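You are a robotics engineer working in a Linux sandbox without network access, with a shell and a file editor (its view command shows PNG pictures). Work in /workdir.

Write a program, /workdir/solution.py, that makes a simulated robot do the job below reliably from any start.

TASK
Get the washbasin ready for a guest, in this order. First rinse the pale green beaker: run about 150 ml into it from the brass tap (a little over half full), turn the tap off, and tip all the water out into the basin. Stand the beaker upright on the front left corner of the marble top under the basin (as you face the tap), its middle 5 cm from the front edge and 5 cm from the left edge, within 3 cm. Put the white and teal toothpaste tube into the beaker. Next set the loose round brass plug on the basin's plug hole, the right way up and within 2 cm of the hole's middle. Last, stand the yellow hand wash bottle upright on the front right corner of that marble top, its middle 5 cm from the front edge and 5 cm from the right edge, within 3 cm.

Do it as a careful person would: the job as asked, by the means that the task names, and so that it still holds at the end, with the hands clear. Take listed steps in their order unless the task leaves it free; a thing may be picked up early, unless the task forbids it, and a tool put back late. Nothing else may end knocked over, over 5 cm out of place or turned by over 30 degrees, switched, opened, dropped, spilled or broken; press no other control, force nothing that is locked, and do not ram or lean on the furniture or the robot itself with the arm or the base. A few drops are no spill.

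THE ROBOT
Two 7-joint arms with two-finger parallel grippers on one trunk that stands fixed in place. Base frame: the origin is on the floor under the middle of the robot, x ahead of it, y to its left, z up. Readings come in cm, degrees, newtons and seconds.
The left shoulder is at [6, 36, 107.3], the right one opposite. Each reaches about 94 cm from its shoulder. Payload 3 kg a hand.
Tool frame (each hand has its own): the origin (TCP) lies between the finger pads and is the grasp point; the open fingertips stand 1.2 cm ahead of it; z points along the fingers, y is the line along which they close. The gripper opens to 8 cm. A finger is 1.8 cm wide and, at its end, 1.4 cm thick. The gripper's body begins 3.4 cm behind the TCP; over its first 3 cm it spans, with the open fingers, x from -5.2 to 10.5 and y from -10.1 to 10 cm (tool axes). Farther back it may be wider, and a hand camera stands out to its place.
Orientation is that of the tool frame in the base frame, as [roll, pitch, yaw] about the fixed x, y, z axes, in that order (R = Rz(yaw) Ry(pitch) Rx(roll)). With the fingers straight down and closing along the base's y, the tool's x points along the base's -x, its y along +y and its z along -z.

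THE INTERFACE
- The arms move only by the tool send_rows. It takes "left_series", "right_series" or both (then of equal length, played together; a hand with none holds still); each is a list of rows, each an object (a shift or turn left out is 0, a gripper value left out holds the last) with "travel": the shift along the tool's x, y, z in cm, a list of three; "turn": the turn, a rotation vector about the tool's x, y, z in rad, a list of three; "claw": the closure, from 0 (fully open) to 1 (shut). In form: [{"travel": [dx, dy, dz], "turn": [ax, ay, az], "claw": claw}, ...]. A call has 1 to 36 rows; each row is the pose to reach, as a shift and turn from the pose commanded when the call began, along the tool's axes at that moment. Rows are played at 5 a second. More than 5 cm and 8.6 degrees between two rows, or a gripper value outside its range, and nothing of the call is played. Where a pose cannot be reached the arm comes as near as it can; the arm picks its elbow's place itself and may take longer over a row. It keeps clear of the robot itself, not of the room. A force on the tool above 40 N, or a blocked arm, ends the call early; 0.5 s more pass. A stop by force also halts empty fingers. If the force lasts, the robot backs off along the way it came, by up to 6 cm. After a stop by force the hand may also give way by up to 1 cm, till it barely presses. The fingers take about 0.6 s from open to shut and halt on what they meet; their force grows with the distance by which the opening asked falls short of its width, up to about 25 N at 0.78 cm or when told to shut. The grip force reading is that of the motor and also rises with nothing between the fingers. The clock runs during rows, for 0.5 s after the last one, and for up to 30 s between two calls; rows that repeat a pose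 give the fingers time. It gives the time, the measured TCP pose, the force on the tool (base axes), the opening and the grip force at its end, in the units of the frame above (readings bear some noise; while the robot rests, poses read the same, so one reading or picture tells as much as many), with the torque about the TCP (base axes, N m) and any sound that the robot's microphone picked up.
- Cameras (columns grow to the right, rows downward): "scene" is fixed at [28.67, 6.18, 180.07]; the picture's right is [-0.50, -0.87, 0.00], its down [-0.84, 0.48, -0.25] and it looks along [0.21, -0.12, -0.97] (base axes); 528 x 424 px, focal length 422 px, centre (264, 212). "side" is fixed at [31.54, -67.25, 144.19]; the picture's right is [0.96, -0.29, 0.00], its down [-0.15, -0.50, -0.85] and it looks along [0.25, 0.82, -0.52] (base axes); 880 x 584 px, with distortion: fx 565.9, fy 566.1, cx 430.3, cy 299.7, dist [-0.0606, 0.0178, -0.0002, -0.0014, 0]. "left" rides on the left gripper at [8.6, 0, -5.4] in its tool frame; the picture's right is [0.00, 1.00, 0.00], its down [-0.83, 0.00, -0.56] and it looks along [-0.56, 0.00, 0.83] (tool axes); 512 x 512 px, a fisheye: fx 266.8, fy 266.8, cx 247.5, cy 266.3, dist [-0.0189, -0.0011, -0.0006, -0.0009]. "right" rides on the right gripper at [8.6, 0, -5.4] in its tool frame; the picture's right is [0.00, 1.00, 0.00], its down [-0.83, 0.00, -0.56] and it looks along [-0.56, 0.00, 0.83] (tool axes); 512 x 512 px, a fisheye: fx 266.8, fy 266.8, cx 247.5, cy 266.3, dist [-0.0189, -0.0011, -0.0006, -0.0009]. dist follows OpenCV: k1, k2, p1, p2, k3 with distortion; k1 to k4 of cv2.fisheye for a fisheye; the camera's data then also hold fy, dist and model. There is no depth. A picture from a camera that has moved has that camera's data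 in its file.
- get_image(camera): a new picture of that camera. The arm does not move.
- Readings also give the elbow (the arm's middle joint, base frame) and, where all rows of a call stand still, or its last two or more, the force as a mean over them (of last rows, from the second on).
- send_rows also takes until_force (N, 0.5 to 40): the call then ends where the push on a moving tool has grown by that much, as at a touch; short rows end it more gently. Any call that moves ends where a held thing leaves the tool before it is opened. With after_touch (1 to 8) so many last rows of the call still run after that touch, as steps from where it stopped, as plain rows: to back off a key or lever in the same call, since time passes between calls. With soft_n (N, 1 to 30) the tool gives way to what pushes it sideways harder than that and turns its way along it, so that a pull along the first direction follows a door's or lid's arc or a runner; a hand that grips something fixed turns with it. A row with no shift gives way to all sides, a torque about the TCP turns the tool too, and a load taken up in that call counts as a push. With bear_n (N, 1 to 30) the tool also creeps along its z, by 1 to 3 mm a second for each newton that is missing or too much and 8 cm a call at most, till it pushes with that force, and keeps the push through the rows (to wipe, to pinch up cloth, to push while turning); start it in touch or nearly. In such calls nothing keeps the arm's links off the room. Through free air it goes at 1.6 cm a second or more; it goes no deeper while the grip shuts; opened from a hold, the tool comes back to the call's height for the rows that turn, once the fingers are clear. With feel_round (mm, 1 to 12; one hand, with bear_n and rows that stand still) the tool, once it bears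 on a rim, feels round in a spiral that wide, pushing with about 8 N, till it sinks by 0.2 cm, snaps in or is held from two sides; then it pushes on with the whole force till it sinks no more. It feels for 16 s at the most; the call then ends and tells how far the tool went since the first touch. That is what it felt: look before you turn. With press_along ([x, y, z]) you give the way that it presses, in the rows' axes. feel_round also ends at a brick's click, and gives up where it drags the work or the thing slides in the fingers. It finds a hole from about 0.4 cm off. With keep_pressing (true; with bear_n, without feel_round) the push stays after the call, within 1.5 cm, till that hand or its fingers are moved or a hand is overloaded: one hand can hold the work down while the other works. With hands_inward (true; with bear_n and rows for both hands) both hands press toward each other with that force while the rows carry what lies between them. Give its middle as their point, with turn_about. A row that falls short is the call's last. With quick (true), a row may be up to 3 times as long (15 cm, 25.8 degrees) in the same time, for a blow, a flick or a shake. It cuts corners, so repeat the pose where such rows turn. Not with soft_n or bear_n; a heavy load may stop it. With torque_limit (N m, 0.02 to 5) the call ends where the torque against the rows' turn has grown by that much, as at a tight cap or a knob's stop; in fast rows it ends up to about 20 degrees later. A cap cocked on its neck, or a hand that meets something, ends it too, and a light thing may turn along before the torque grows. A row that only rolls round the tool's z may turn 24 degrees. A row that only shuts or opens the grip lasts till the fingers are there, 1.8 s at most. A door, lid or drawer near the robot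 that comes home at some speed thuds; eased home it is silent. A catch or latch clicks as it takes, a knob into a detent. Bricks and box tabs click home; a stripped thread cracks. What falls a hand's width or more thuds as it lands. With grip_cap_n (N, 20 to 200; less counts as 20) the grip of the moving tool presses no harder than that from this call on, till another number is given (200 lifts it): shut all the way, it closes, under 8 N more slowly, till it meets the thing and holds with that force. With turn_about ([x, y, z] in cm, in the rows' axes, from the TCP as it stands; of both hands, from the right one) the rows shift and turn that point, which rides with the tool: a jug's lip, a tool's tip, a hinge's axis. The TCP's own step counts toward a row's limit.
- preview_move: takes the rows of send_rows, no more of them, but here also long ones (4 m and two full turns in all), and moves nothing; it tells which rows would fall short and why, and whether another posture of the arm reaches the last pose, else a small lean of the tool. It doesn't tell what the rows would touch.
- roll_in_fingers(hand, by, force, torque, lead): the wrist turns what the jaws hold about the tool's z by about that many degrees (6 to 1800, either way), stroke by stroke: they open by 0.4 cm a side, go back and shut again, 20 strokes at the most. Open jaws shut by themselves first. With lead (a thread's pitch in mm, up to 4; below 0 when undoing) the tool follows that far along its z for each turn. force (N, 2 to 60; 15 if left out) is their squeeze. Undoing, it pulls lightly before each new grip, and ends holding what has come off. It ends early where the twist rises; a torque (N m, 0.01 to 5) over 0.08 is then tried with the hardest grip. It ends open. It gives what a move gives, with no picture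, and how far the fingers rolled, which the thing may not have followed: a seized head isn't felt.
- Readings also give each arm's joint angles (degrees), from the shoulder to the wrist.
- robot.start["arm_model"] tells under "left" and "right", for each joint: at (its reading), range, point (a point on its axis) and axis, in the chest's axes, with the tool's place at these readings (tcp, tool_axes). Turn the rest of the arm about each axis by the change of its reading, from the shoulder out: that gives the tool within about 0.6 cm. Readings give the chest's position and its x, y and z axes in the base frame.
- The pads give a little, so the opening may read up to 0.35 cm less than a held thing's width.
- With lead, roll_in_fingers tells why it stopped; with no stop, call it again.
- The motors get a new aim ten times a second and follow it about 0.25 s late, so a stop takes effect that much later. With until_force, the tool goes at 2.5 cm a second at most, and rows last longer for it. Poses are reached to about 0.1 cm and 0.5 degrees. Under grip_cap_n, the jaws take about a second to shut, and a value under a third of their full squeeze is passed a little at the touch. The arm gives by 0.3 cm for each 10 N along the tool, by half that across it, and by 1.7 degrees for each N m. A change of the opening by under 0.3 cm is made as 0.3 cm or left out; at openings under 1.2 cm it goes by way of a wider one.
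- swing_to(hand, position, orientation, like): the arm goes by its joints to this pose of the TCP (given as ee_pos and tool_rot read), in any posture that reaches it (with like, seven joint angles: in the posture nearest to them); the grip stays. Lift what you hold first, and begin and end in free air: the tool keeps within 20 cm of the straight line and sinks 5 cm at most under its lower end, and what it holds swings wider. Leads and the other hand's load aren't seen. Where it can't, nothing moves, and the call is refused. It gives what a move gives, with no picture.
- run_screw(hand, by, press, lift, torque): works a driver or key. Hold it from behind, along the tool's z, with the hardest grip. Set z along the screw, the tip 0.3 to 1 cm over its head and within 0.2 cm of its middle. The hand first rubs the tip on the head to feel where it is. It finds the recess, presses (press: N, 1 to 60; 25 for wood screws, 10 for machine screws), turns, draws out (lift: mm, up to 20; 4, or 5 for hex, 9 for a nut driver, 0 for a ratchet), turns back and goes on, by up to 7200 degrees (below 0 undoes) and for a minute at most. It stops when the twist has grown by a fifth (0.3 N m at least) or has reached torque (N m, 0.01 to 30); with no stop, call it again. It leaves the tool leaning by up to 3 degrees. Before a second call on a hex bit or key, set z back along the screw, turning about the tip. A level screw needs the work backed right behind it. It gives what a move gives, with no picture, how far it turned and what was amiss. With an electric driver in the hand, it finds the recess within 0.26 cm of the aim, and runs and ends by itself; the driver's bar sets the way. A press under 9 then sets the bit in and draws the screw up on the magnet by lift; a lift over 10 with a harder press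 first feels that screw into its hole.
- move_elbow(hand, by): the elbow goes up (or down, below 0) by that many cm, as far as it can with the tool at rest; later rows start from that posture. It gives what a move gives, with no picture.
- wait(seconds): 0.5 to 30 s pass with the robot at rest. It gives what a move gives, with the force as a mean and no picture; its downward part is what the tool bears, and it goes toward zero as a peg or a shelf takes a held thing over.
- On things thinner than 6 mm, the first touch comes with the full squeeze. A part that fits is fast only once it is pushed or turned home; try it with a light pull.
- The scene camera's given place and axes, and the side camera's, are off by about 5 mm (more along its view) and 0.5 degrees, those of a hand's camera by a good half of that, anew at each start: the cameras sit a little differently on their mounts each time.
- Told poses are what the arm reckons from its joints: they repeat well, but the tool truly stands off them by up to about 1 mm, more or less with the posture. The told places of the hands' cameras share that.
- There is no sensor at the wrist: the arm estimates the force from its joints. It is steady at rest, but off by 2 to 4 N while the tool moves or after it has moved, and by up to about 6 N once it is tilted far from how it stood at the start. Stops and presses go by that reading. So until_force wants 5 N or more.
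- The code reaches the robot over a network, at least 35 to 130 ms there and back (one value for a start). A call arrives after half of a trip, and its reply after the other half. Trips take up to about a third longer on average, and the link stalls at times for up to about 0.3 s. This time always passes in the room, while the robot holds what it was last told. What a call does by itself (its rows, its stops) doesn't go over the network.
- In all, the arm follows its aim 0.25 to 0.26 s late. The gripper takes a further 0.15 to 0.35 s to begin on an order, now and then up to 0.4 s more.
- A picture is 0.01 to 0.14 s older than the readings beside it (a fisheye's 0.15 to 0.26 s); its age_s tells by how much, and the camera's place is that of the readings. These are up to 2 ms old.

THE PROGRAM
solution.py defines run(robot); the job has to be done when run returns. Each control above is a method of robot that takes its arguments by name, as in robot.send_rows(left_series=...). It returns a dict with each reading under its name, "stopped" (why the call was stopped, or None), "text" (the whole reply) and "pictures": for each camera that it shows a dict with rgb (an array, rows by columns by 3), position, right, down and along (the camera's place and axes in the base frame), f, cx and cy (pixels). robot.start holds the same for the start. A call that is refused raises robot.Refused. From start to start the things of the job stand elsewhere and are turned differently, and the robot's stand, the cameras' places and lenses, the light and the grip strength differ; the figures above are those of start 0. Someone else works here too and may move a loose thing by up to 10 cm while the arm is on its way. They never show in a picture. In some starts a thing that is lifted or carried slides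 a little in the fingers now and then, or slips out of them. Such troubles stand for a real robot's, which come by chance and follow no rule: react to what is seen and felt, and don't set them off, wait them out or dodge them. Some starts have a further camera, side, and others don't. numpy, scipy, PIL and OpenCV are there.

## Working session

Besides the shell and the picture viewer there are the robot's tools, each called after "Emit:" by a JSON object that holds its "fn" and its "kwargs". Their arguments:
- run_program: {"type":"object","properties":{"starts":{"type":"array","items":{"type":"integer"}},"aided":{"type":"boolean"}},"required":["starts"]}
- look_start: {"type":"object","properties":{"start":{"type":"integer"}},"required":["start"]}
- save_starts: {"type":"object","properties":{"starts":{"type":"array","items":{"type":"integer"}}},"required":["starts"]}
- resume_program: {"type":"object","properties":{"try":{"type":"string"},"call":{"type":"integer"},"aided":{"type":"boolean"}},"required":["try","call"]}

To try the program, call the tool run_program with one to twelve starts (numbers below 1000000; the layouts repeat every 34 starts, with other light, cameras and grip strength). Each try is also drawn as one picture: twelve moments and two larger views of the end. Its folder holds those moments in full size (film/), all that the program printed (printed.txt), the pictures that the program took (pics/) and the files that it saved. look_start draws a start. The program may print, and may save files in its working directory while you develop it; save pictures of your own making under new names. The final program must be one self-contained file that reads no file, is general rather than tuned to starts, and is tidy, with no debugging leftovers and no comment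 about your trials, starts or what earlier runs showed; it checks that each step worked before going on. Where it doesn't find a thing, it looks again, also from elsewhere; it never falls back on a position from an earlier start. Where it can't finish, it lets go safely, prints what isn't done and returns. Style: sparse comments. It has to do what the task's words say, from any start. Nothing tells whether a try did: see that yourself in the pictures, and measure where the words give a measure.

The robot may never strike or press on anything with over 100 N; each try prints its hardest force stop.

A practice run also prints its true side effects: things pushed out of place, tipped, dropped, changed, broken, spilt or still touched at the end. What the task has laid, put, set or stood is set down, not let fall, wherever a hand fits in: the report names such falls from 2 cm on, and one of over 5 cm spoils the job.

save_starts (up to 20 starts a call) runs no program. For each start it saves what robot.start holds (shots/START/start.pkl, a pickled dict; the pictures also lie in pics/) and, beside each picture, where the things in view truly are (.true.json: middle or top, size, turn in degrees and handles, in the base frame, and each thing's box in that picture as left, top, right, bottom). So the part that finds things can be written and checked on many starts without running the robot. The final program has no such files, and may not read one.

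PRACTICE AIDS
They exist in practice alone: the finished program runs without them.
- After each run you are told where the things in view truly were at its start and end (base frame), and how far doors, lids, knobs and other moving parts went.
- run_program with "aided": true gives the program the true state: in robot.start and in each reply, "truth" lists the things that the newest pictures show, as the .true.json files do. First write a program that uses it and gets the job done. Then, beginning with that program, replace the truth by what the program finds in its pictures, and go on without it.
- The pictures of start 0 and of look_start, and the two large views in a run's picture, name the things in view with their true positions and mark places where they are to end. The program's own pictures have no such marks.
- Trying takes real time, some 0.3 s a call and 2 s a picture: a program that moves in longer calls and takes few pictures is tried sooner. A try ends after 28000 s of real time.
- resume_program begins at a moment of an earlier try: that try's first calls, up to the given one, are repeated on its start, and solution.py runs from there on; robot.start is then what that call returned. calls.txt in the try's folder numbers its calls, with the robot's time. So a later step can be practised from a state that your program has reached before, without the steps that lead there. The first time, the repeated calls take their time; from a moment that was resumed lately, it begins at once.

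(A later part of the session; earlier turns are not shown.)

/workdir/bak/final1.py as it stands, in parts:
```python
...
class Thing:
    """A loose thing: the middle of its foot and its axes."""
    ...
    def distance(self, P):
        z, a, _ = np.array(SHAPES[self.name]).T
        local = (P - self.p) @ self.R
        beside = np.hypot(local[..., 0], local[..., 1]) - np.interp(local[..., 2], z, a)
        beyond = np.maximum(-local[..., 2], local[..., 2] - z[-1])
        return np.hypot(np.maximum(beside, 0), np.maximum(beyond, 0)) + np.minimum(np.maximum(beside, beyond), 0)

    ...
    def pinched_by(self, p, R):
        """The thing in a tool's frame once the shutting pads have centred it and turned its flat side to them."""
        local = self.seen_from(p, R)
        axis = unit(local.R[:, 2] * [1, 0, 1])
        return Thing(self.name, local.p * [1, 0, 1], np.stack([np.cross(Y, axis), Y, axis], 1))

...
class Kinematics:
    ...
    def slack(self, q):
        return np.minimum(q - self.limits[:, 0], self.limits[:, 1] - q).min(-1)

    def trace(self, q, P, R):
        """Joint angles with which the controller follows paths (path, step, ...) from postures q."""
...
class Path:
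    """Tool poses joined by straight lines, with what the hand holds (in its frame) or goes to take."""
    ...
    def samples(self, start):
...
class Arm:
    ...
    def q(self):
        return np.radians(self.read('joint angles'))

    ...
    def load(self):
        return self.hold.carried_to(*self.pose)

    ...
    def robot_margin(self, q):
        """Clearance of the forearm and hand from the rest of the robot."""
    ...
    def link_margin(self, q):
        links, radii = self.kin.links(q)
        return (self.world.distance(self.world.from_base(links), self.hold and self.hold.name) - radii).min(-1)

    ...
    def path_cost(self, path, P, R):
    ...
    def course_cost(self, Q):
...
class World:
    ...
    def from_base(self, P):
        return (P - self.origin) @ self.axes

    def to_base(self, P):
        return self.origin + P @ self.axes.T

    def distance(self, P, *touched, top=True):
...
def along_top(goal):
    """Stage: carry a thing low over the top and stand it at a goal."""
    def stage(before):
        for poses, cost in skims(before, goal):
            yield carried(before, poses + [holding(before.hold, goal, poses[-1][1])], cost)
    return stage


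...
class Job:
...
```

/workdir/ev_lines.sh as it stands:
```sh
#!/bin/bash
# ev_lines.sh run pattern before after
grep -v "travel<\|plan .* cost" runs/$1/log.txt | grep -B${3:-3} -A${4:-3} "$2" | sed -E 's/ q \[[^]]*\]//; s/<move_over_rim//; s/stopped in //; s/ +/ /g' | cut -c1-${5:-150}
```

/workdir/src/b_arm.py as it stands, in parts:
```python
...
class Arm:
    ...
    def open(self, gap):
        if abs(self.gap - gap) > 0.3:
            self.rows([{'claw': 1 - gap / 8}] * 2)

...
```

Emit:
{"fn": "run_program", "kwargs": {"starts": [204,205,206,207,208,209,210,211,212,213,214,215]}}

```text
start 204: the program ran to its end; ended at 450 s after 196 calls; force stops 0; side effects: none; picture: runs/029_start204/film.png
truly, at the start (base frame, cm): rinsing beaker middle [47.5, 13.0, 81.0], turned -178.0 degrees; basin middle [65.4, -0.6, 83.9], turned 0.0 degrees; vanity top middle [64.6, -1.1, 76.0], turned 0.0 degrees; toothpaste tube middle [49.0, -20.0, 84.8], turned 0.0 degrees; basin plug middle [59.0, -21.0, 78.1], turned 0.0 degrees; plug hole top [65.4, -0.6, 78.7], turned 0.0 degrees; hand wash bottle middle [78.6, -19.1, 85.0], turned -84.0 degrees; temperature knob middle [82.0, 7.3, 112.2], turned to 0.0 degrees (shut -45.0, open 45.0); tap lever middle [81.0, 7.3, 107.1], turned to 0.0 degrees (shut 0.0, open 48.0); bottle cap middle [78.6, -19.1, 93.0], turned -84.0 degrees
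truly, at the end (base frame, cm): rinsing beaker middle [49.2, 17.3, 81.0], turned -177.0 degrees; basin middle [65.4, -0.6, 83.9], turned 0.0 degrees; vanity top middle [64.6, -1.1, 76.0], turned 0.0 degrees; toothpaste tube middle [49.5, 17.3, 85.3], turned 2.0 degrees; basin plug middle [65.4, -0.6, 80.2], turned -25.0 degrees; plug hole top [65.4, -0.6, 78.7], turned 0.0 degrees; hand wash bottle middle [49.4, -19.3, 85.0], turned -84.0 degrees
truly, parts that move: temperature knob turns from -45 (shut) to 45 (open) degrees: 0 at the start, -0.6 to 0.6 on the way, 0.6 at the end; tap lever turns from 0 (shut) to 48 (open) degrees: 0 at the start, 0 to 10.2 on the way, -0 at the end; vanity drawer slides from 0 (shut) to 300 (open) mm: 0 at the start, 0 to 0 on the way, 0 at the end

start 205: the program ran to its end; ended at 529 s after 220 calls; force stops 0; side effects: none; picture: runs/029_start205/film.png
truly, at the start (base frame, cm): rinsing beaker middle [49.5, 23.2, 81.0], turned 0.0 degrees; basin middle [60.4, 4.4, 83.9], turned 0.0 degrees; vanity top middle [59.6, 3.9, 76.0], turned 0.0 degrees; toothpaste tube middle [44.0, -15.0, 84.8], turned 0.0 degrees; basin plug middle [54.0, -16.0, 78.1], turned 0.0 degrees; plug hole top [60.4, 4.4, 78.7], turned 0.0 degrees; hand wash bottle middle [73.6, -14.1, 85.0], turned -84.0 degrees; temperature knob middle [77.0, 12.3, 112.2], turned to 0.0 degrees (shut -45.0, open 45.0); tap lever middle [76.0, 12.3, 107.1], turned to 0.0 degrees (shut 0.0, open 48.0); bottle cap middle [73.6, -14.1, 93.0], turned -84.0 degrees
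truly, at the end (base frame, cm): rinsing beaker middle [44.2, 22.3, 81.0], turned 0.0 degrees; basin middle [60.4, 4.4, 83.9], turned 0.0 degrees; vanity top middle [59.6, 3.9, 76.0], turned 0.0 degrees; toothpaste tube middle [44.2, 22.1, 85.3], turned 0.0 degrees; basin plug middle [60.4, 4.4, 80.2], turned -29.0 degrees; plug hole top [60.4, 4.4, 78.7], turned 0.0 degrees; hand wash bottle middle [44.4, -14.5, 85.0], turned -84.0 degrees
truly, parts that move: temperature knob turns from -45 (shut) to 45 (open) degrees: 0 at the start, 0 to 1.4 on the way, 1.4 at the end; tap lever turns from 0 (shut) to 48 (open) degrees: 0 at the start, 0 to 10.1 on the way, -0 at the end; vanity drawer slides from 0 (shut) to 300 (open) mm: 0 at the start, 0 to 0 on the way, 0 at the end

start 206: the program ran to its end; ended at 492 s after 217 calls; force stops 0; side effects: none; picture: runs/029_start206/film.png
truly, at the start (base frame, cm): rinsing beaker middle [30.5, 14.3, 81.0], turned -133.0 degrees; basin middle [53.7, 10.5, 83.9], turned 45.0 degrees; vanity top middle [53.5, 9.5, 76.0], turned 45.0 degrees; toothpaste tube middle [55.9, -14.9, 84.8], turned 45.0 degrees; basin plug middle [63.6, -8.5, 78.1], turned 45.0 degrees; plug hole top [53.7, 10.5, 78.7], turned 45.0 degrees; hand wash bottle middle [76.2, 6.7, 85.0], turned -39.0 degrees; temperature knob middle [59.9, 27.7, 112.2], turned to 0.0 degrees (shut -45.0, open 45.0); tap lever middle [59.2, 27.1, 107.1], turned to 0.0 degrees (shut 0.0, open 48.0)
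truly, at the end (base frame, cm): rinsing beaker middle [29.8, 11.3, 81.0], turned -150.0 degrees; basin middle [53.7, 10.5, 83.9], turned 45.0 degrees; vanity top middle [53.5, 9.5, 76.0], turned 45.0 degrees; toothpaste tube middle [29.7, 11.2, 85.3], turned 45.0 degrees; basin plug middle [53.8, 10.4, 80.2], turned 42.0 degrees; plug hole top [53.7, 10.5, 78.7], turned 45.0 degrees; hand wash bottle middle [55.8, -14.4, 85.0], turned -39.0 degrees; temperature knob middle [59.9, 27.7, 112.2], turned to 0.4 degrees (shut -45.0, open 45.0); tap lever middle [59.2, 27.1, 107.1], turned to -0.0 degrees (shut 0.0, open 48.0)
truly, parts that move: temperature knob turns from -45 (shut) to 45 (open) degrees: 0 at the start, -0.4 to 0.4 on the way, 0.4 at the end; tap lever turns from 0 (shut) to 48 (open) degrees: 0 at the start, 0 to 10.1 on the way, -0 at the end; vanity drawer slides from 0 (shut) to 300 (open) mm: 0 at the start, 0 to 0 on the way, 0 at the end
Trouble: the plug is not where it was

start 207: the program ran to its end; ended at 509 s after 219 calls; force stops 0; side effects: none; picture: runs/029_start207/film.png
truly, at the start (base frame, cm): rinsing beaker middle [47.4, 12.2, 81.0], turned 114.0 degrees; basin middle [60.4, -5.6, 83.9], turned 0.0 degrees; vanity top middle [59.6, -6.1, 76.0], turned 0.0 degrees; toothpaste tube middle [44.0, -25.0, 84.8], turned 0.0 degrees; basin plug middle [54.0, -26.0, 78.1], turned 0.0 degrees; plug hole top [60.4, -5.6, 78.7], turned 0.0 degrees; hand wash bottle middle [73.7, -26.5, 85.0], turned 2.0 degrees; bottle cap middle [73.7, -26.5, 93.0], turned 2.0 degrees; temperature knob middle [77.0, 2.3, 112.2], turned to 0.0 degrees (shut -45.0, open 45.0); tap lever middle [76.0, 2.3, 107.1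], turned to 0.0 degrees (shut 0.0, open 48.0)
truly, at the end (base frame, cm): rinsing beaker middle [44.4, 12.3, 81.0], turned 112.0 degrees; basin middle [60.4, -5.6, 83.9], turned 0.0 degrees; vanity top middle [59.6, -6.1, 76.0], turned 0.0 degrees; toothpaste tube middle [44.5, 12.3, 85.3], turned -1.0 degrees; basin plug middle [60.4, -5.6, 80.2], turned -16.0 degrees; plug hole top [60.4, -5.6, 78.7], turned 0.0 degrees; hand wash bottle middle [44.1, -24.3, 85.0], turned 77.0 degrees
truly, parts that move: temperature knob turns from -45 (shut) to 45 (open) degrees: 0 at the start, -0.5 to 0.6 on the way, 0.6 at the end; tap lever turns from 0 (shut) to 48 (open) degrees: 0 at the start, 0 to 10.3 on the way, 0 at the end; vanity drawer slides from 0 (shut) to 300 (open) mm: 0 at the start, 0 to 0 on the way, 0 at the end
Trouble: the beaker is not where it was

start 208: the program ran to its end; ended at 507 s after 226 calls; force stops 0; side effects: none; picture: runs/029_start208/film.png
truly, at the start (base frame, cm): rinsing beaker middle [54.5, 23.2, 81.0], turned 0.0 degrees; basin middle [65.4, 4.4, 83.9], turned 0.0 degrees; vanity top middle [64.6, 3.9, 76.0], turned 0.0 degrees; toothpaste tube middle [49.0, -15.0, 84.8], turned 0.0 degrees; basin plug middle [64.7, -15.1, 78.1], turned -177.0 degrees; plug hole top [65.4, 4.4, 78.7], turned 0.0 degrees; hand wash bottle middle [74.4, -15.7, 85.0], turned -93.0 degrees; temperature knob middle [82.0, 12.3, 112.2], turned to 0.0 degrees (shut -45.0, open 45.0); tap lever middle [81.0, 12.3, 107.1], turned to 0.0 degrees (shut 0.0, open 48.0); bottle cap middle [74.4, -15.7, 93.0], turned -93.0 degrees
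truly, at the end (base frame, cm): rinsing beaker middle [49.1, 22.0, 81.0], turned -4.0 degrees; basin middle [65.4, 4.4, 83.9], turned 0.0 degrees; vanity top middle [64.6, 3.9, 76.0], turned 0.0 degrees; toothpaste tube middle [49.1, 22.1, 85.3], turned 1.0 degrees; basin plug middle [65.4, 4.4, 80.2], turned 167.0 degrees; plug hole top [65.4, 4.4, 78.7], turned 0.0 degrees; hand wash bottle middle [49.2, -14.5, 85.0], turned -93.0 degrees
truly, parts that move: temperature knob turns from -45 (shut) to 45 (open) degrees: 0 at the start, -1.3 to 0 on the way, 0 at the end; tap lever turns from 0 (shut) to 48 (open) degrees: 0 at the start, 0 to 9.7 on the way, -0 at the end; vanity drawer slides from 0 (shut) to 300 (open) mm: 0 at the start, 0 to 0 on the way, 0 at the end

start 209: the program ran to its end; ended at 487 s after 222 calls; force stops 0; side effects: none; picture: runs/029_start209/film.png
truly, at the start (base frame, cm): rinsing beaker middle [38.7, 17.4, 81.0], turned 72.0 degrees; basin middle [55.4, -0.6, 83.9], turned 0.0 degrees; vanity top middle [54.6, -1.1, 76.0], turned 0.0 degrees; toothpaste tube middle [39.0, -20.0, 84.8], turned 0.0 degrees; basin plug middle [49.0, -21.0, 78.1], turned 0.0 degrees; plug hole top [55.4, -0.6, 78.7], turned 0.0 degrees; hand wash bottle middle [68.6, -19.1, 85.0], turned -84.0 degrees; temperature knob middle [72.0, 7.3, 112.2], turned to 0.0 degrees (shut -45.0, open 45.0); tap lever middle [71.0, 7.3, 107.1], turned to 0.0 degrees (shut 0.0, open 48.0); bottle cap middle [68.6, -19.1, 93.0], turned -84.0 degrees
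truly, at the end (base frame, cm): rinsing beaker middle [39.3, 17.3, 81.0], turned 71.0 degrees; basin middle [55.4, -0.6, 83.9], turned 0.0 degrees; vanity top middle [54.6, -1.1, 76.0], turned 0.0 degrees; toothpaste tube middle [39.5, 17.3, 85.3], turned 13.0 degrees; basin plug middle [55.4, -0.6, 80.2], turned -45.0 degrees; plug hole top [55.4, -0.6, 78.7], turned 0.0 degrees; hand wash bottle middle [39.3, -19.4, 85.0], turned -144.0 degrees; bar of soap middle [29.3, -82.0, 79.0], turned -90.0 degrees; bottle cap middle [39.3, -19.4, 93.0], turned -144.0 degrees; soap dish middle [29.3, -82.0, 77.8], turned -90.0 degrees
truly, parts that move: temperature knob turns from -45 (shut) to 45 (open) degrees: 0 at the start, -0.5 to 1 on the way, 1 at the end; tap lever turns from 0 (shut) to 48 (open) degrees: 0 at the start, 0 to 9.5 on the way, -0 at the end; vanity drawer slides from 0 (shut) to 300 (open) mm: 0 at the start, 0 to 0 on the way, 0 at the end

start 210: the program ran to its end; ended at 485 s after 208 calls; force stops 0; side effects: none; picture: runs/029_start210/film.png
truly, at the start (base frame, cm): rinsing beaker middle [31.0, 13.8, 81.0], turned 51.0 degrees; basin middle [53.7, 10.5, 83.9], turned 45.0 degrees; vanity top middle [53.5, 9.5, 76.0], turned 45.0 degrees; toothpaste tube middle [55.9, -14.8, 84.8], turned 45.0 degrees; basin plug middle [63.6, -8.5, 78.1], turned 45.0 degrees; plug hole top [53.7, 10.5, 78.7], turned 45.0 degrees; hand wash bottle middle [76.2, 6.7, 85.0], turned -39.0 degrees; temperature knob middle [59.9, 27.8, 112.2], turned to 0.0 degrees (shut -45.0, open 45.0); tap lever middle [59.2, 27.1, 107.1], turned to 0.0 degrees (shut 0.0, open 48.0)
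truly, at the end (base frame, cm): rinsing beaker middle [29.2, 11.9, 81.0], turned 39.0 degrees; basin middle [53.7, 10.5, 83.9], turned 45.0 degrees; vanity top middle [53.5, 9.5, 76.0], turned 45.0 degrees; toothpaste tube middle [29.2, 11.9, 85.3], turned 43.0 degrees; basin plug middle [53.7, 10.5, 80.2], turned 46.0 degrees; plug hole top [53.7, 10.5, 78.7], turned 45.0 degrees; hand wash bottle middle [55.6, -13.9, 85.0], turned -39.0 degrees; temperature knob middle [59.9, 27.8, 112.2], turned to 1.4 degrees (shut -45.0, open 45.0); tap lever middle [59.1, 27.2, 107.1], turned to -0.0 degrees (shut 0.0, open 48.0)
truly, parts that move: temperature knob turns from -45 (shut) to 45 (open) degrees: 0 at the start, 0 to 1.5 on the way, 1.4 at the end; tap lever turns from 0 (shut) to 48 (open) degrees: 0 at the start, 0 to 9.3 on the way, -0 at the end

start 211: the program ran to its end; ended at 504 s after 223 calls; force stops 0; side effects: none; picture: runs/029_start211/film.png
truly, at the start (base frame, cm): rinsing beaker middle [57.9, 19.4, 81.0], turned -5.0 degrees; basin middle [65.4, -0.6, 83.9], turned 0.0 degrees; vanity top middle [64.6, -1.1, 76.0], turned 0.0 degrees; toothpaste tube middle [49.0, -20.0, 84.8], turned 0.0 degrees; basin plug middle [57.1, -21.1, 78.1], turned 82.0 degrees; plug hole top [65.4, -0.6, 78.7], turned 0.0 degrees; hand wash bottle middle [72.3, -21.8, 85.0], turned -3.0 degrees; temperature knob middle [82.0, 7.3, 112.2], turned to 0.0 degrees (shut -45.0, open 45.0); bottle cap middle [72.3, -21.8, 93.0], turned -3.0 degrees; tap lever middle [81.0, 7.3, 107.1], turned to 0.0 degrees (shut 0.0, open 48.0)
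truly, at the end (base frame, cm): rinsing beaker middle [49.3, 17.2, 81.0], turned 8.0 degrees; basin middle [65.4, -0.6, 83.9], turned 0.0 degrees; vanity top middle [64.6, -1.1, 76.0], turned 0.0 degrees; toothpaste tube middle [49.1, 17.1, 85.3], turned 0.0 degrees; basin plug middle [65.4, -0.6, 80.2], turned 67.0 degrees; plug hole top [65.4, -0.6, 78.7], turned 0.0 degrees; hand wash bottle middle [49.3, -19.5, 85.0], turned -3.0 degrees
truly, parts that move: temperature knob turns from -45 (shut) to 45 (open) degrees: 0 at the start, -0.3 to 0.6 on the way, 0.6 at the end; tap lever turns from 0 (shut) to 48 (open) degrees: 0 at the start, 0 to 9.5 on the way, -0 at the end; vanity drawer slides from 0 (shut) to 300 (open) mm: 0 at the start, 0 to 0 on the way, 0 at the end

start 212: the program ran to its end; ended at 515 s after 227 calls; force stops 0; side effects: none; picture: runs/029_start212/film.png
truly, at the start (base frame, cm): rinsing beaker middle [49.5, 23.2, 81.0], turned 0.0 degrees; basin middle [60.4, 4.4, 83.9], turned 0.0 degrees; vanity top middle [59.6, 3.9, 76.0], turned 0.0 degrees; toothpaste tube middle [44.0, -15.0, 84.8], turned 0.0 degrees; basin plug middle [54.0, -16.0, 78.1], turned 0.0 degrees; plug hole top [60.4, 4.4, 78.7], turned 0.0 degrees; hand wash bottle middle [73.6, -14.1, 85.0], turned -84.0 degrees; temperature knob middle [77.0, 12.3, 112.2], turned to 0.0 degrees (shut -45.0, open 45.0); tap lever middle [76.0, 12.3, 107.1], turned to 0.0 degrees (shut 0.0, open 48.0); bottle cap middle [73.6, -14.1, 93.0], turned -84.0 degrees
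truly, at the end (base frame, cm): rinsing beaker middle [44.2, 22.1, 81.0], turned 5.0 degrees; basin middle [60.4, 4.4, 83.9], turned 0.0 degrees; vanity top middle [59.6, 3.9, 76.0], turned 0.0 degrees; toothpaste tube middle [44.6, 22.1, 85.3], turned -1.0 degrees; basin plug middle [60.4, 4.4, 80.2], turned -29.0 degrees; plug hole top [60.4, 4.4, 78.7], turned 0.0 degrees; hand wash bottle middle [44.2, -14.6, 85.0], turned -84.0 degrees
truly, parts that move: temperature knob turns from -45 (shut) to 45 (open) degrees: 0 at the start, -0.3 to 1.2 on the way, 1.2 at the end; tap lever turns from 0 (shut) to 48 (open) degrees: 0 at the start, 0 to 9.8 on the way, -0 at the end; vanity drawer slides from 0 (shut) to 300 (open) mm: 0 at the start, 0 to 0 on the way, 0 at the end

start 213: the program ran to its end; ended at 548 s after 246 calls; force stops 0; side effects: none; picture: runs/029_start213/film.png
truly, at the start (base frame, cm): rinsing beaker middle [42.9, 18.4, 81.0], turned -167.0 degrees; basin middle [55.4, -0.6, 83.9], turned 0.0 degrees; vanity top middle [54.6, -1.1, 76.0], turned 0.0 degrees; toothpaste tube middle [39.0, -20.0, 84.8], turned 0.0 degrees; basin plug middle [49.0, -21.0, 78.1], turned 0.0 degrees; plug hole top [55.4, -0.6, 78.7], turned 0.0 degrees; hand wash bottle middle [69.9, -21.7, 85.0], turned -2.0 degrees; temperature knob middle [72.0, 7.3, 112.2], turned to 0.0 degrees (shut -45.0, open 45.0); tap lever middle [71.0, 7.3, 107.1], turned to 0.0 degrees (shut 0.0, open 48.0); bottle cap middle [69.9, -21.7, 93.0], turned -2.0 degrees
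truly, at the end (base frame, cm): rinsing beaker middle [39.1, 17.3, 81.0], turned -152.0 degrees; basin middle [55.4, -0.6, 83.9], turned 0.0 degrees; vanity top middle [54.6, -1.1, 76.0], turned 0.0 degrees; toothpaste tube middle [39.2, 17.2, 85.3], turned 15.0 degrees; basin plug middle [55.4, -0.5, 80.2], turned -29.0 degrees; plug hole top [55.4, -0.6, 78.7], turned 0.0 degrees; hand wash bottle middle [39.4, -19.4, 85.0], turned 88.0 degrees
truly, parts that move: temperature knob turns from -45 (shut) to 45 (open) degrees: 0 at the start, -0.4 to 0.8 on the way, 0.8 at the end; tap lever turns from 0 (shut) to 48 (open) degrees: 0 at the start, 0 to 10.1 on the way, -0 at the end; vanity drawer slides from 0 (shut) to 300 (open) mm: 0 at the start, 0 to 0 on the way, 0 at the end; soap pump slides from 0 (shut) to 13 (open) mm: -0 at the start, -0 to -0 on the way, -0 at the end
Trouble: the right arm finds no free way
Trouble: the right arm finds no free way
Trouble: the right arm finds no free way

start 214: the program ran to its end; ended at 506 s after 222 calls; force stops 0; side effects: none; picture: runs/029_start214/film.png
truly, at the start (base frame, cm): rinsing beaker middle [41.6, 19.5, 81.0], turned 3.0 degrees; basin middle [55.4, -0.6, 83.9], turned 0.0 degrees; vanity top middle [54.6, -1.1, 76.0], turned 0.0 degrees; toothpaste tube middle [39.0, -20.0, 84.8], turned 0.0 degrees; basin plug middle [55.0, -20.8, 78.1], turned -172.0 degrees; plug hole top [55.4, -0.6, 78.7], turned 0.0 degrees; hand wash bottle middle [70.7, -20.0, 85.0], turned -5.0 degrees; temperature knob middle [72.0, 7.3, 112.2], turned to 0.0 degrees (shut -45.0, open 45.0); tap lever middle [71.0, 7.3, 107.1], turned to 0.0 degrees (shut 0.0, open 48.0); bottle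 cap middle [70.7, -20.0, 93.0], turned -5.0 degrees
truly, at the end (base frame, cm): rinsing beaker middle [39.3, 17.1, 81.0], turned 4.0 degrees; basin middle [55.4, -0.6, 83.9], turned 0.0 degrees; vanity top middle [54.6, -1.1, 76.0], turned 0.0 degrees; toothpaste tube middle [39.4, 17.3, 85.3], turned 16.0 degrees; basin plug middle [55.4, -0.6, 80.2], turned 157.0 degrees; plug hole top [55.4, -0.6, 78.7], turned 0.0 degrees; hand wash bottle middle [39.3, -19.4, 85.0], turned 85.0 degrees
truly, parts that move: temperature knob turns from -45 (shut) to 45 (open) degrees: 0 at the start, 0 to 1.8 on the way, 1.7 at the end; tap lever turns from 0 (shut) to 48 (open) degrees: 0 at the start, 0 to 10 on the way, -0 at the end; vanity drawer slides from 0 (shut) to 300 (open) mm: 0 at the start, 0 to 0 on the way, 0 at the end

start 215: the program ran to its end; ended at 535 s after 231 calls; force stops 0; side effects: none; picture: runs/029_start215/film.png
truly, at the start (base frame, cm): rinsing beaker middle [49.5, 23.2, 81.0], turned 0.0 degrees; basin middle [60.4, 4.4, 83.9], turned 0.0 degrees; vanity top middle [59.6, 3.9, 76.0], turned 0.0 degrees; toothpaste tube middle [44.0, -15.0, 84.8], turned 0.0 degrees; basin plug middle [57.1, -16.1, 78.1], turned 177.0 degrees; plug hole top [60.4, 4.4, 78.7], turned 0.0 degrees; hand wash bottle middle [66.7, -16.9, 85.0], turned -178.0 degrees; bottle cap middle [66.7, -16.9, 93.0], turned -178.0 degrees; temperature knob middle [77.0, 12.3, 112.2], turned to 0.0 degrees (shut -45.0, open 45.0); tap lever middle [76.0, 12.3, 107.1], turned to 0.0 degrees (shut 0.0, open 48.0)
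truly, at the end (base frame, cm): rinsing beaker middle [44.1, 22.3, 81.0], turned 0.0 degrees; basin middle [60.4, 4.4, 83.9], turned 0.0 degrees; vanity top middle [59.6, 3.9, 76.0], turned 0.0 degrees; toothpaste tube middle [44.1, 22.3, 85.3], turned 1.0 degrees; basin plug middle [60.4, 4.4, 80.2], turned 172.0 degrees; plug hole top [60.4, 4.4, 78.7], turned 0.0 degrees; hand wash bottle middle [44.2, -14.4, 85.0], turned -178.0 degrees
truly, parts that move: temperature knob turns from -45 (shut) to 45 (open) degrees: 0 at the start, -0.4 to 0.7 on the way, 0.7 at the end; tap lever turns from 0 (shut) to 48 (open) degrees: 0 at the start, 0 to 9.9 on the way, -0 at the end; vanity drawer slides from 0 (shut) to 300 (open) mm: 0 at the start, 0 to 0 on the way, 0 at the end
Trouble: the plug is not where it was
```

```bash
cd /workdir && ls runs/029_start213 runs/029_start213/pics | head -60 | tr '\n' ' '; echo; sed -n '150,246p' runs/029_start213/calls.txt | cut -c1-110 | tr '\n' '|' | cut -c1-5000
```

```text
runs/029_start213: calls.txt film film.png pics printed.txt solution.py  runs/029_start213/pics: 000_left.json 000_left.png 000_right.json 000_right.png 000_scene.json 000_scene.png 000_side.json 000_side.png 008_scene.json 008_scene.png 009_side.json 009_side.png 015_right.json 015_right.png 024_right.json 024_right.png 036_left.json 036_left.png 049_right.json 049_right.png 052_right.json 052_right.png 056_right.json 056_right.png 062_right.json 062_right.png 066_right.json 066_right.png 073_left.json 073_left.png 116_right.json 116_right.png 121_right.json 121_right.png 128_right.json 128_right.png 136_right.json 136_right.png 138_right.json 138_right.png 142_right.json 142_right.png 146_right.json 146_right.png 150_right.json 150_right.png 151_right.json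 151_right.png 159_right.json 159_right.png 172_right.json 
150 364.3 s send_rows|151 366.5 s send_rows|152 368.7 s send_rows|153 373.6 s send_rows|154 374.0 s get_image|155 379.4 s send_rows|156 382.8 s send_rows|157 384.1 s send_rows|158 384.6 s get_image|159 386.1 s send_rows|160 388.6 s send_rows|161 390.0 s send_rows|162 392.5 s send_rows|163 394.1 s send_rows|164 394.4 s get_image|165 397.6 s send_rows|166 399.6 s swing_to|167 400.8 s swing_to|168 401.2 s get_image|169 405.9 s send_rows|170 406.3 s get_image|171 410.6 s send_rows|172 413.3 s send_rows|173 413.7 s get_image|174 416.7 s send_rows|175 417.1 s get_image|176 420.5 s send_rows|177 421.8 s send_rows|178 424.2 s send_rows|179 425.8 s send_rows|180 426.1 s get_image|181 428.4 s swing_to|182 430.0 s swing_to|183 431.4 s swing_to|184 433.2 s swing_to|185 435.4 s swing_to|186 436.8 s swing_to|187 438.3 s swing_to|188 439.6 s swing_to|189 440.0 s get_image|190 440.4 s get_image|191 447.2 s swing_to|192 448.7 s swing_to|193 450.3 s swing_to|194 451.9 s swing_to|195 453.4 s swing_to|196 454.9 s swing_to|197 456.5 s swing_to|198 456.9 s get_image|199 457.2 s get_image|200 461.6 s swing_to|201 463.1 s swing_to|202 464.6 s swing_to|203 468.2 s swing_to|204 469.6 s swing_to|205 471.0 s swing_to|206 471.3 s get_image|207 476.0 s send_rows|208 476.4 s get_image|209 480.4 s send_rows|210 483.9 s send_rows|211 484.3 s get_image|212 486.6 s send_rows|213 488.9 s send_rows|214 491.3 s send_rows|215 493.6 s send_rows|216 496.0 s send_rows|217 498.4 s send_rows|218 498.7 s get_image|219 502.0 s send_rows|220 503.4 s send_rows|221 505.8 s send_rows|222 507.3 s send_rows|223 507.7 s get_image|224 510.1 s swing_to|225 511.7 s swing_to|226 513.2 s swing_to|227 514.8 s swing_to|228 517.4 s swing_to|229 518.9 s swing_to|230 520.2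 s swing_to|231 521.7 s swing_to|232 523.0 s swing_to|233 523.4 s get_image|234 523.8 s get_image|235 530.2 s swing_to|236 531.8 s swing_to|237 533.5 s swing_to|238 535.1 s swing_to|239 536.6 s swing_to|240 538.1 s swing_to|241 539.6 s swing_to|242 540.0 s get_image|243 540.4 s get_image|244 544.7 s swing_to|245 546.2 s swing_to|246 547.8 s swing_to|
```

View /workdir/runs/029_start213/film.png

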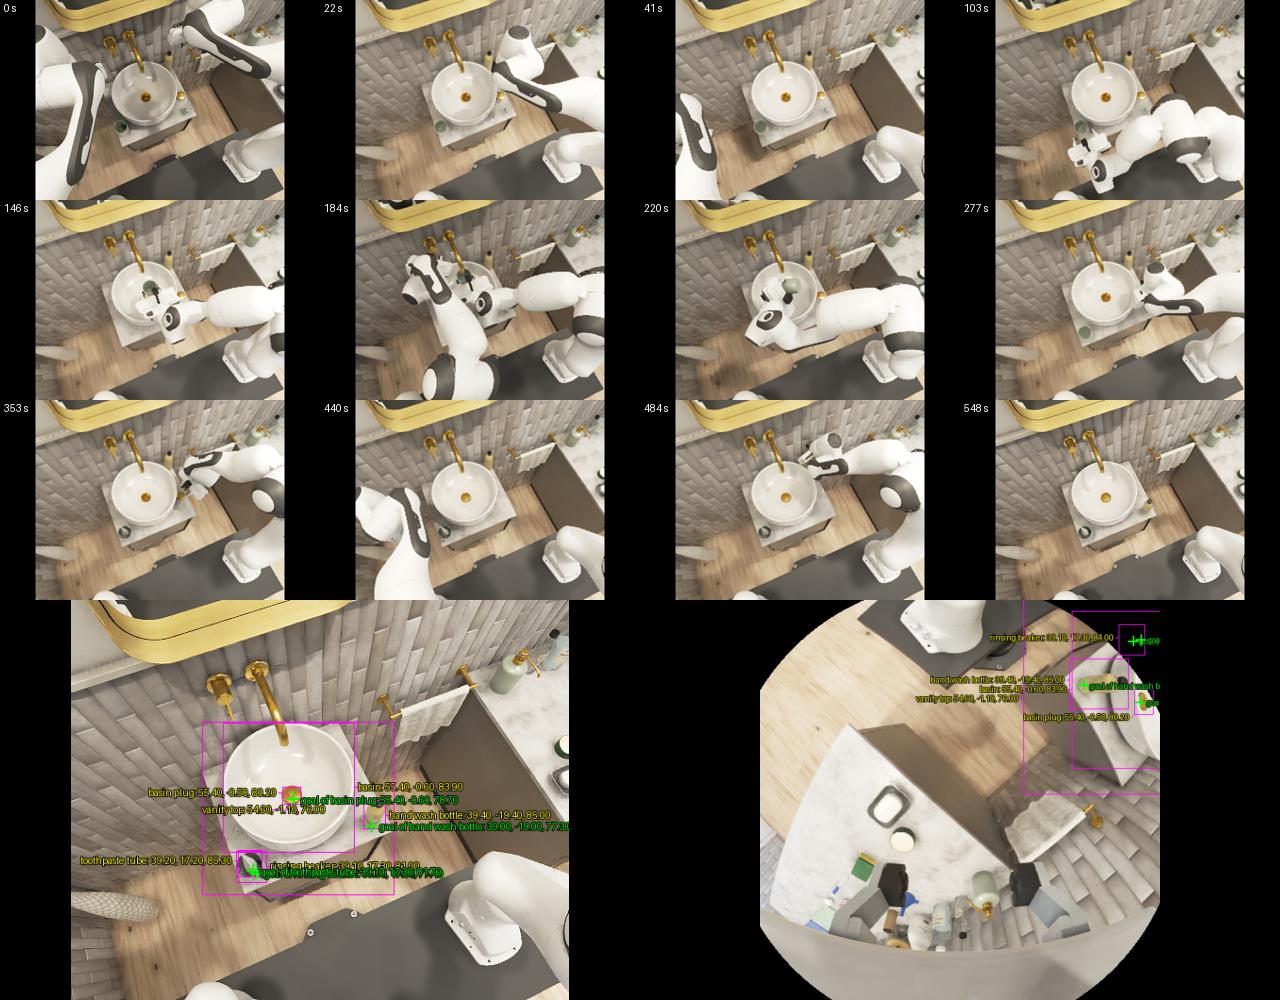

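```bash
cd /workdir && cat > solution.py <<'EOF'
import pickle
def run(robot):
    pickle.dump(dict(robot.start), open('state.pkl', 'wb'))
    print({k: v for k, v in robot.start.items() if 'joint' in k or 'ee_pos' in k or 'rot' in k or 'gap' in k})
EOF
sed -n 1,60p t15.py | cut -c1-170; ./ev_lines.sh 025_start185 "plan failed" 6 3; grep "plan " runs/025_start185/log.txt | tail -22 | cut -c1-150
```

```text
from ev import *
def err(t,u):
    return np.r_[(t.p-u.p)[:2],(S.bearing(t.R[:,0])-S.bearing(u.R[:,0])+90)%180-90 if t.name=='tube' else 0]
ORDER=['beaker','tube','plug','bottle']
def target(r,v):
    # the thing nearest to the tool
    T={n:r.true_thing(v.truth,n) for n in NAME}; T={n:t for n,t in T.items() if t}
    p=r.w.from_base(v.tool[0]); R=r.w.axes.T@v.tool[1]
    return min(T,key=lambda n:S.segment_distance(T[n].at(T[n].height*.85),p,p+11*R[:,2])),T

def fmt(m): return 'ev%.2f s%.2f q%.2f'%(m.evidence,m.seen,m.evidence/(m.seen+1e-9))
def middle(r,v,n):
    t=v.truth.get(NAME[n]); return (r.w.from_base(np.array(t['centre'])),t['tilt']) if t else (np.full(3,np.nan),np.nan)
HALF={'beaker':4.4,'tube':8.25,'plug':1.5,'bottle':8.4}
 confirm plug ev0.53 s1.00 [-14.4 -17.5 76.6] lean 0 err [-0. 0. 0.] true tilt 0 | top ev0.53 s1.00 [-14.5 -17.5 76.6] pic 30
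#152 367.5 pick<set_plug r [-15.9 -18.6 83. ] F [-2.9, 1.0, 0.2] gap 4.54 0.0 
 confirm plug ev0.55 s1.00 [-14.4 -17.5 76.6] lean 0 err [0.1 0.1 0. ] true tilt 0 | top ev0.55 s1.00 [-14.4 -17.4 76.6] pic 31
#154 372.0 pick<set_plug r [-14.3 -17.4 79.6] F [-2.9, 2.1, -0.6] gap 4.54 0.3 
#155 374.8 shut<pick r [-14.3 -17.4 79.6] F [-3.4, 1.2, -0.4] gap 1.66 28.7 
 held plug [-14.4 -17.5 76.6] lean 0 err [ 0.2 -0. 0. ] true tilt 0 0.0 ev0.42 s0.96 ev0.45 s0.96 pic 32
 plan failed right 0.1
Trouble: the right arm finds no free way
 plan failed right 0.1
Trouble: the right arm finds no free way
#157 377.2 convey<set_down<move_along_top r [-14.3 -17.4 81. ] F [-2.0, 0.4, -0.4] gap 1.66 29.2 
 held plug [-14.3 -17.5 78.1] lean 0 err [ 0.1 0.1 -0. ] true tilt 0 0.0 ev0.39 s0.96 ev0.44 s0.93 pic 33
  plan right cost 5.43 t 1.3 [(39, 27, 0.0), (69, 27, 0.3), (54, 22, 0.7), (54, 22, 0.0)]
  plan failed right 0.1
  plan failed right 0.1
  plan right cost 0.08 t 0.1 [(39, 27, 0.0), (39, 27, 0.0)]
  plan right cost 0.08 t 0.0 [(39, 27, 0.0), (39, 27, 0.0)]
  plan left cost 0.59 t 0.3 [(-90, 20, 0.1)]
  plan left cost 0.52 t 0.4 [(-150, 20, 0.1)]
  plan right cost 0.66 t 0.4 [(90, 20, 0.1)]
  plan right cost 0.71 t 0.1 [(30, 20, 0.1)]
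  plan right cost 6.18 t 2.6 [(80, 34, 0.0), (80, 34, 0.0), (50, 22, 1.5), (50, 22, 0.0)]
  plan right cost 7.65 t 1.5 [(88, 34, 2.0), (73, 34, 0.2), (43, 22, 1.5), (43, 22, 0.0)]
  plan right cost 7.38 t 1.7 [(92, 34, 1.0), (77, 34, 0.2), (47, 22, 1.5), (47, 22, 0.0)]
  plan right cost 5.78 t 1.4 [(77, 34, 0.2), (47, 22, 1.5), (47, 22, 0.0)]
  plan right cost 4.89 t 0.4 [(47, 22, 1.5), (47, 22, 0.0)]
  plan right cost 2.99 t 0.0 [(47, 22, 0.0), (47, 22, 0.0)]
  plan right cost 5.65 t 0.7 [(-5, 30, 0.5), (-20, 30, 0.2), (-20, 30, 0.0)]
  plan right cost 3.85 t 0.6 [(-5, 30, 0.0), (-20, 30, 0.2), (-20, 30, 0.0)]
  plan right cost 3.82 t 0.6 [(-5, 30, 0.0), (-20, 30, 0.2), (-20, 30, 0.0)]
  plan right cost 2.54 t 0.3 [(-20, 30, 0.2), (-20, 30, 0.0)]
  plan right cost 0.94 t 0.0 [(-20, 30, 0.0), (-20, 30, 0.0)]
  plan left cost 0.59 t 0.4 [(-90, 20, 0.1)]
  plan left cost 0.54 t 0.4 [(-150, 20, 0.1)]
```

Emit:
{"fn": "resume_program", "kwargs": {"try": "029_start213", "call": 173}}

```text
start 213: the program ran to its end; ended at 414 s after 0 calls; force stops 0; side effects: hand wash/cap is still touched; picture: runs/030_start213/film.png
truly, at the start (base frame, cm): rinsing beaker middle [42.9, 18.4, 81.0], turned -167.0 degrees; basin middle [55.4, -0.6, 83.9], turned 0.0 degrees; vanity top middle [54.6, -1.1, 76.0], turned 0.0 degrees; toothpaste tube middle [39.0, -20.0, 84.8], turned 0.0 degrees; basin plug middle [49.0, -21.0, 78.1], turned 0.0 degrees; plug hole top [55.4, -0.6, 78.7], turned 0.0 degrees; hand wash bottle middle [69.9, -21.7, 85.0], turned -2.0 degrees; temperature knob middle [72.0, 7.3, 112.2], turned to 0.0 degrees (shut -45.0, open 45.0); tap lever middle [71.0, 7.3, 107.1], turned to 0.0 degrees (shut 0.0, open 48.0); bottle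 cap middle [69.9, -21.7, 93.0], turned -2.0 degrees
truly, at the end (base frame, cm): rinsing beaker middle [39.1, 17.3, 81.0], turned -152.0 degrees; basin middle [55.4, -0.6, 83.9], turned 0.0 degrees; vanity top middle [54.6, -1.1, 76.0], turned 0.0 degrees; toothpaste tube middle [39.2, 17.2, 85.3], turned 15.0 degrees; basin plug middle [55.4, -0.5, 80.2], turned -29.0 degrees; plug hole top [55.4, -0.6, 78.7], turned 0.0 degrees; hand wash bottle middle [69.9, -21.7, 85.0], turned -2.0 degrees; bottle cap middle [69.9, -21.7, 93.0], turned -2.0 degrees; tap lever middle [71.0, 7.4, 107.1], turned to -0.0 degrees (shut 0.0, open 48.0); temperature knob middle [72.0, 7.3, 112.2], turned to 0.8 degrees (shut -45.0, open 45.0); hand towel middle [67.5, -56.0, 69.5], its own corners [[68.2, -68.4, 56.5], [69.5, -44.0, 57.1], [66.7, -44.6, 58.4], [66.2, -68.3, 59.1]], 7% lying open
truly, parts that move: temperature knob turns from -45 (shut) to 45 (open) degrees: 0 at the start, -0.4 to 0.8 on the way, 0.8 at the end; tap lever turns from 0 (shut) to 48 (open) degrees: 0 at the start, 0 to 10.1 on the way, -0 at the end; vanity drawer slides from 0 (shut) to 300 (open) mm: 0 at the start, 0 to 0 on the way, 0 at the end; soap pump slides from 0 (shut) to 13 (open) mm: -0 at the start, -0 to -0 on the way, -0 at the end
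{'left_ee_pos': [29.16, 59.03, 120.87], 'left_tool_rot': [179.8, -10.0, -135.0], 'left_finger_gap': 3.55, 'left_joint angles': [-44.6, -35.0, -0.1, 130.0, -0.2, 95.0, 0.3], 'right_ee_pos': [69.74, -21.73, 92.79], 'right_tool_rot': [179.6, 30.2, -160.6], 'right_finger_gap': 2.38, 'right_joint angles': [2.5, 21.7, 10.7, 124.8, 6.3, 3.9, -14.3]}
```

```bash
cd /workdir && cp bak/final1.py solution.py && cat > t33.py <<'EOF'
import pickle, numpy as np, sys
import solution as S
np.set_printoptions(precision=2, suppress=True, linewidth=160)
st=pickle.load(open('runs/030_start213/state.pkl','rb'))
if 'arm_model' not in st:
    st['arm_model']=pickle.load(open('shots/9/start.pkl','rb'))['arm_model']
class R: start=st
J=S.Job(R); w=J.world; w.origin=np.array([55.4,-0.6,0])
for n,c in dict(beaker=(39.1,17.3,76.6),tube=(39.2,17.2,77.1),plug=(55.4,-.5,78.7),bottle=(69.9,-21.7,76.6)).items():
    w.things[n]=S.Thing(n,w.from_base(np.array(c)))
arm=J.right; arm.hold=w.things['bottle'].pinched_by(*arm.pose)
print('q',np.degrees(arm.q),'limits',np.degrees(arm.kin.limits).T)
print('slack',np.degrees(arm.kin.slack(arm.q)),'link',arm.link_margin(arm.q),'robot',arm.robot_margin(arm.q))
before=S.Path([arm.pose],hold=arm.hold)
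for path in S.along_top(S.BOTTLE_GOAL)(before):
    P,Rr=path.samples(before.poses[-1]); c=arm.path_cost(path,P,Rr)
    Q,sound=arm.kin.trace(arm.q[None],w.to_base(P)[None],(w.axes@Rr)[None])
    hand,radii=arm.hand(P,Rr,path.gap)
    print(round(path.cost,2),'path',round(c,1),'hand %.2f'%(w.distance(hand,'bottle',top=False)-radii).min(),sound,'course',arm.course_cost(Q),'slack',np.degrees(arm.kin.slack(Q)).min().round(1),'link',arm.link_margin(Q).min().round(1),'robot',arm.robot_margin(Q).min().round(1),'q6',np.degrees(Q[0,:,5]).min().round(1),'q4',np.degrees(Q[0,:,3]).max().round(1))
EOF
python t33.py
```

```text
q [  2.5  21.7  10.7 124.8   6.3   3.9 -14.3] limits [[-164.  -99. -164.    6. -164.  -33. -209.]
 [ 164.   99.  164.  174.  164.  179.  119.]]
slack 36.9 link 9.08397451288102 robot 31.783725258644353
1.0 path 1.4 hand 2.25 [ True] course [1.84] slack 9.8 link 9.1 robot 6.6 q6 2.3 q4 155.8
0.83 path 1.3 hand 2.20 [ True] course [5.27] slack 3.3 link 9.1 robot 7.6 q6 1.7 q4 161.0
0.67 path 1.0 hand 2.17 [ True] course [inf] slack -3.5 link 9.1 robot 4.7 q6 0.8 q4 165.8
0.5 path 0.7 hand 2.16 [False] course [11.25] slack 1.3 link 9.1 robot 2.8 q6 -0.3 q4 163.6
0.33 path 0.8 hand 2.16 [False] course [11.06] slack 7.5 link 9.1 robot 1.5 q6 -1.8 q4 166.5
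0.17 path 0.7 hand 2.17 [ True] course [inf] slack 5.9 link 9.1 robot 2.2 q6 -3.5 q4 168.1
0.0 path 0.5 hand 2.19 [False] course [inf] slack 4.8 link 9.1 robot 6.5 q6 -5.4 q4 169.2
0.17 path 0.6 hand 2.21 [ True] course [8.76] slack 6.2 link 9.1 robot 6.0 q6 -1.0 q4 167.8
0.33 path 0.7 hand 2.24 [ True] course [8.24] slack 6.4 link 9.1 robot 5.7 q6 1.1 q4 167.6
0.5 path 1.0 hand 2.28 [False] course [5.29] slack 8.1 link 9.1 robot 4.9 q6 2.8 q4 165.9
0.67 path 0.9 hand 2.33 [False] course [inf] slack 3.6 link 9.1 robot 4.1 q6 3.9 q4 170.4
0.83 path 1.2 hand 2.39 [False] course [3.59] slack 8.9 link 9.1 robot 7.8 q6 3.9 q4 165.1
1.0 path 1.5 hand 2.45 [False] course [1.] slack 13.7 link 9.1 robot 9.9 q6 3.9 q4 160.3
```

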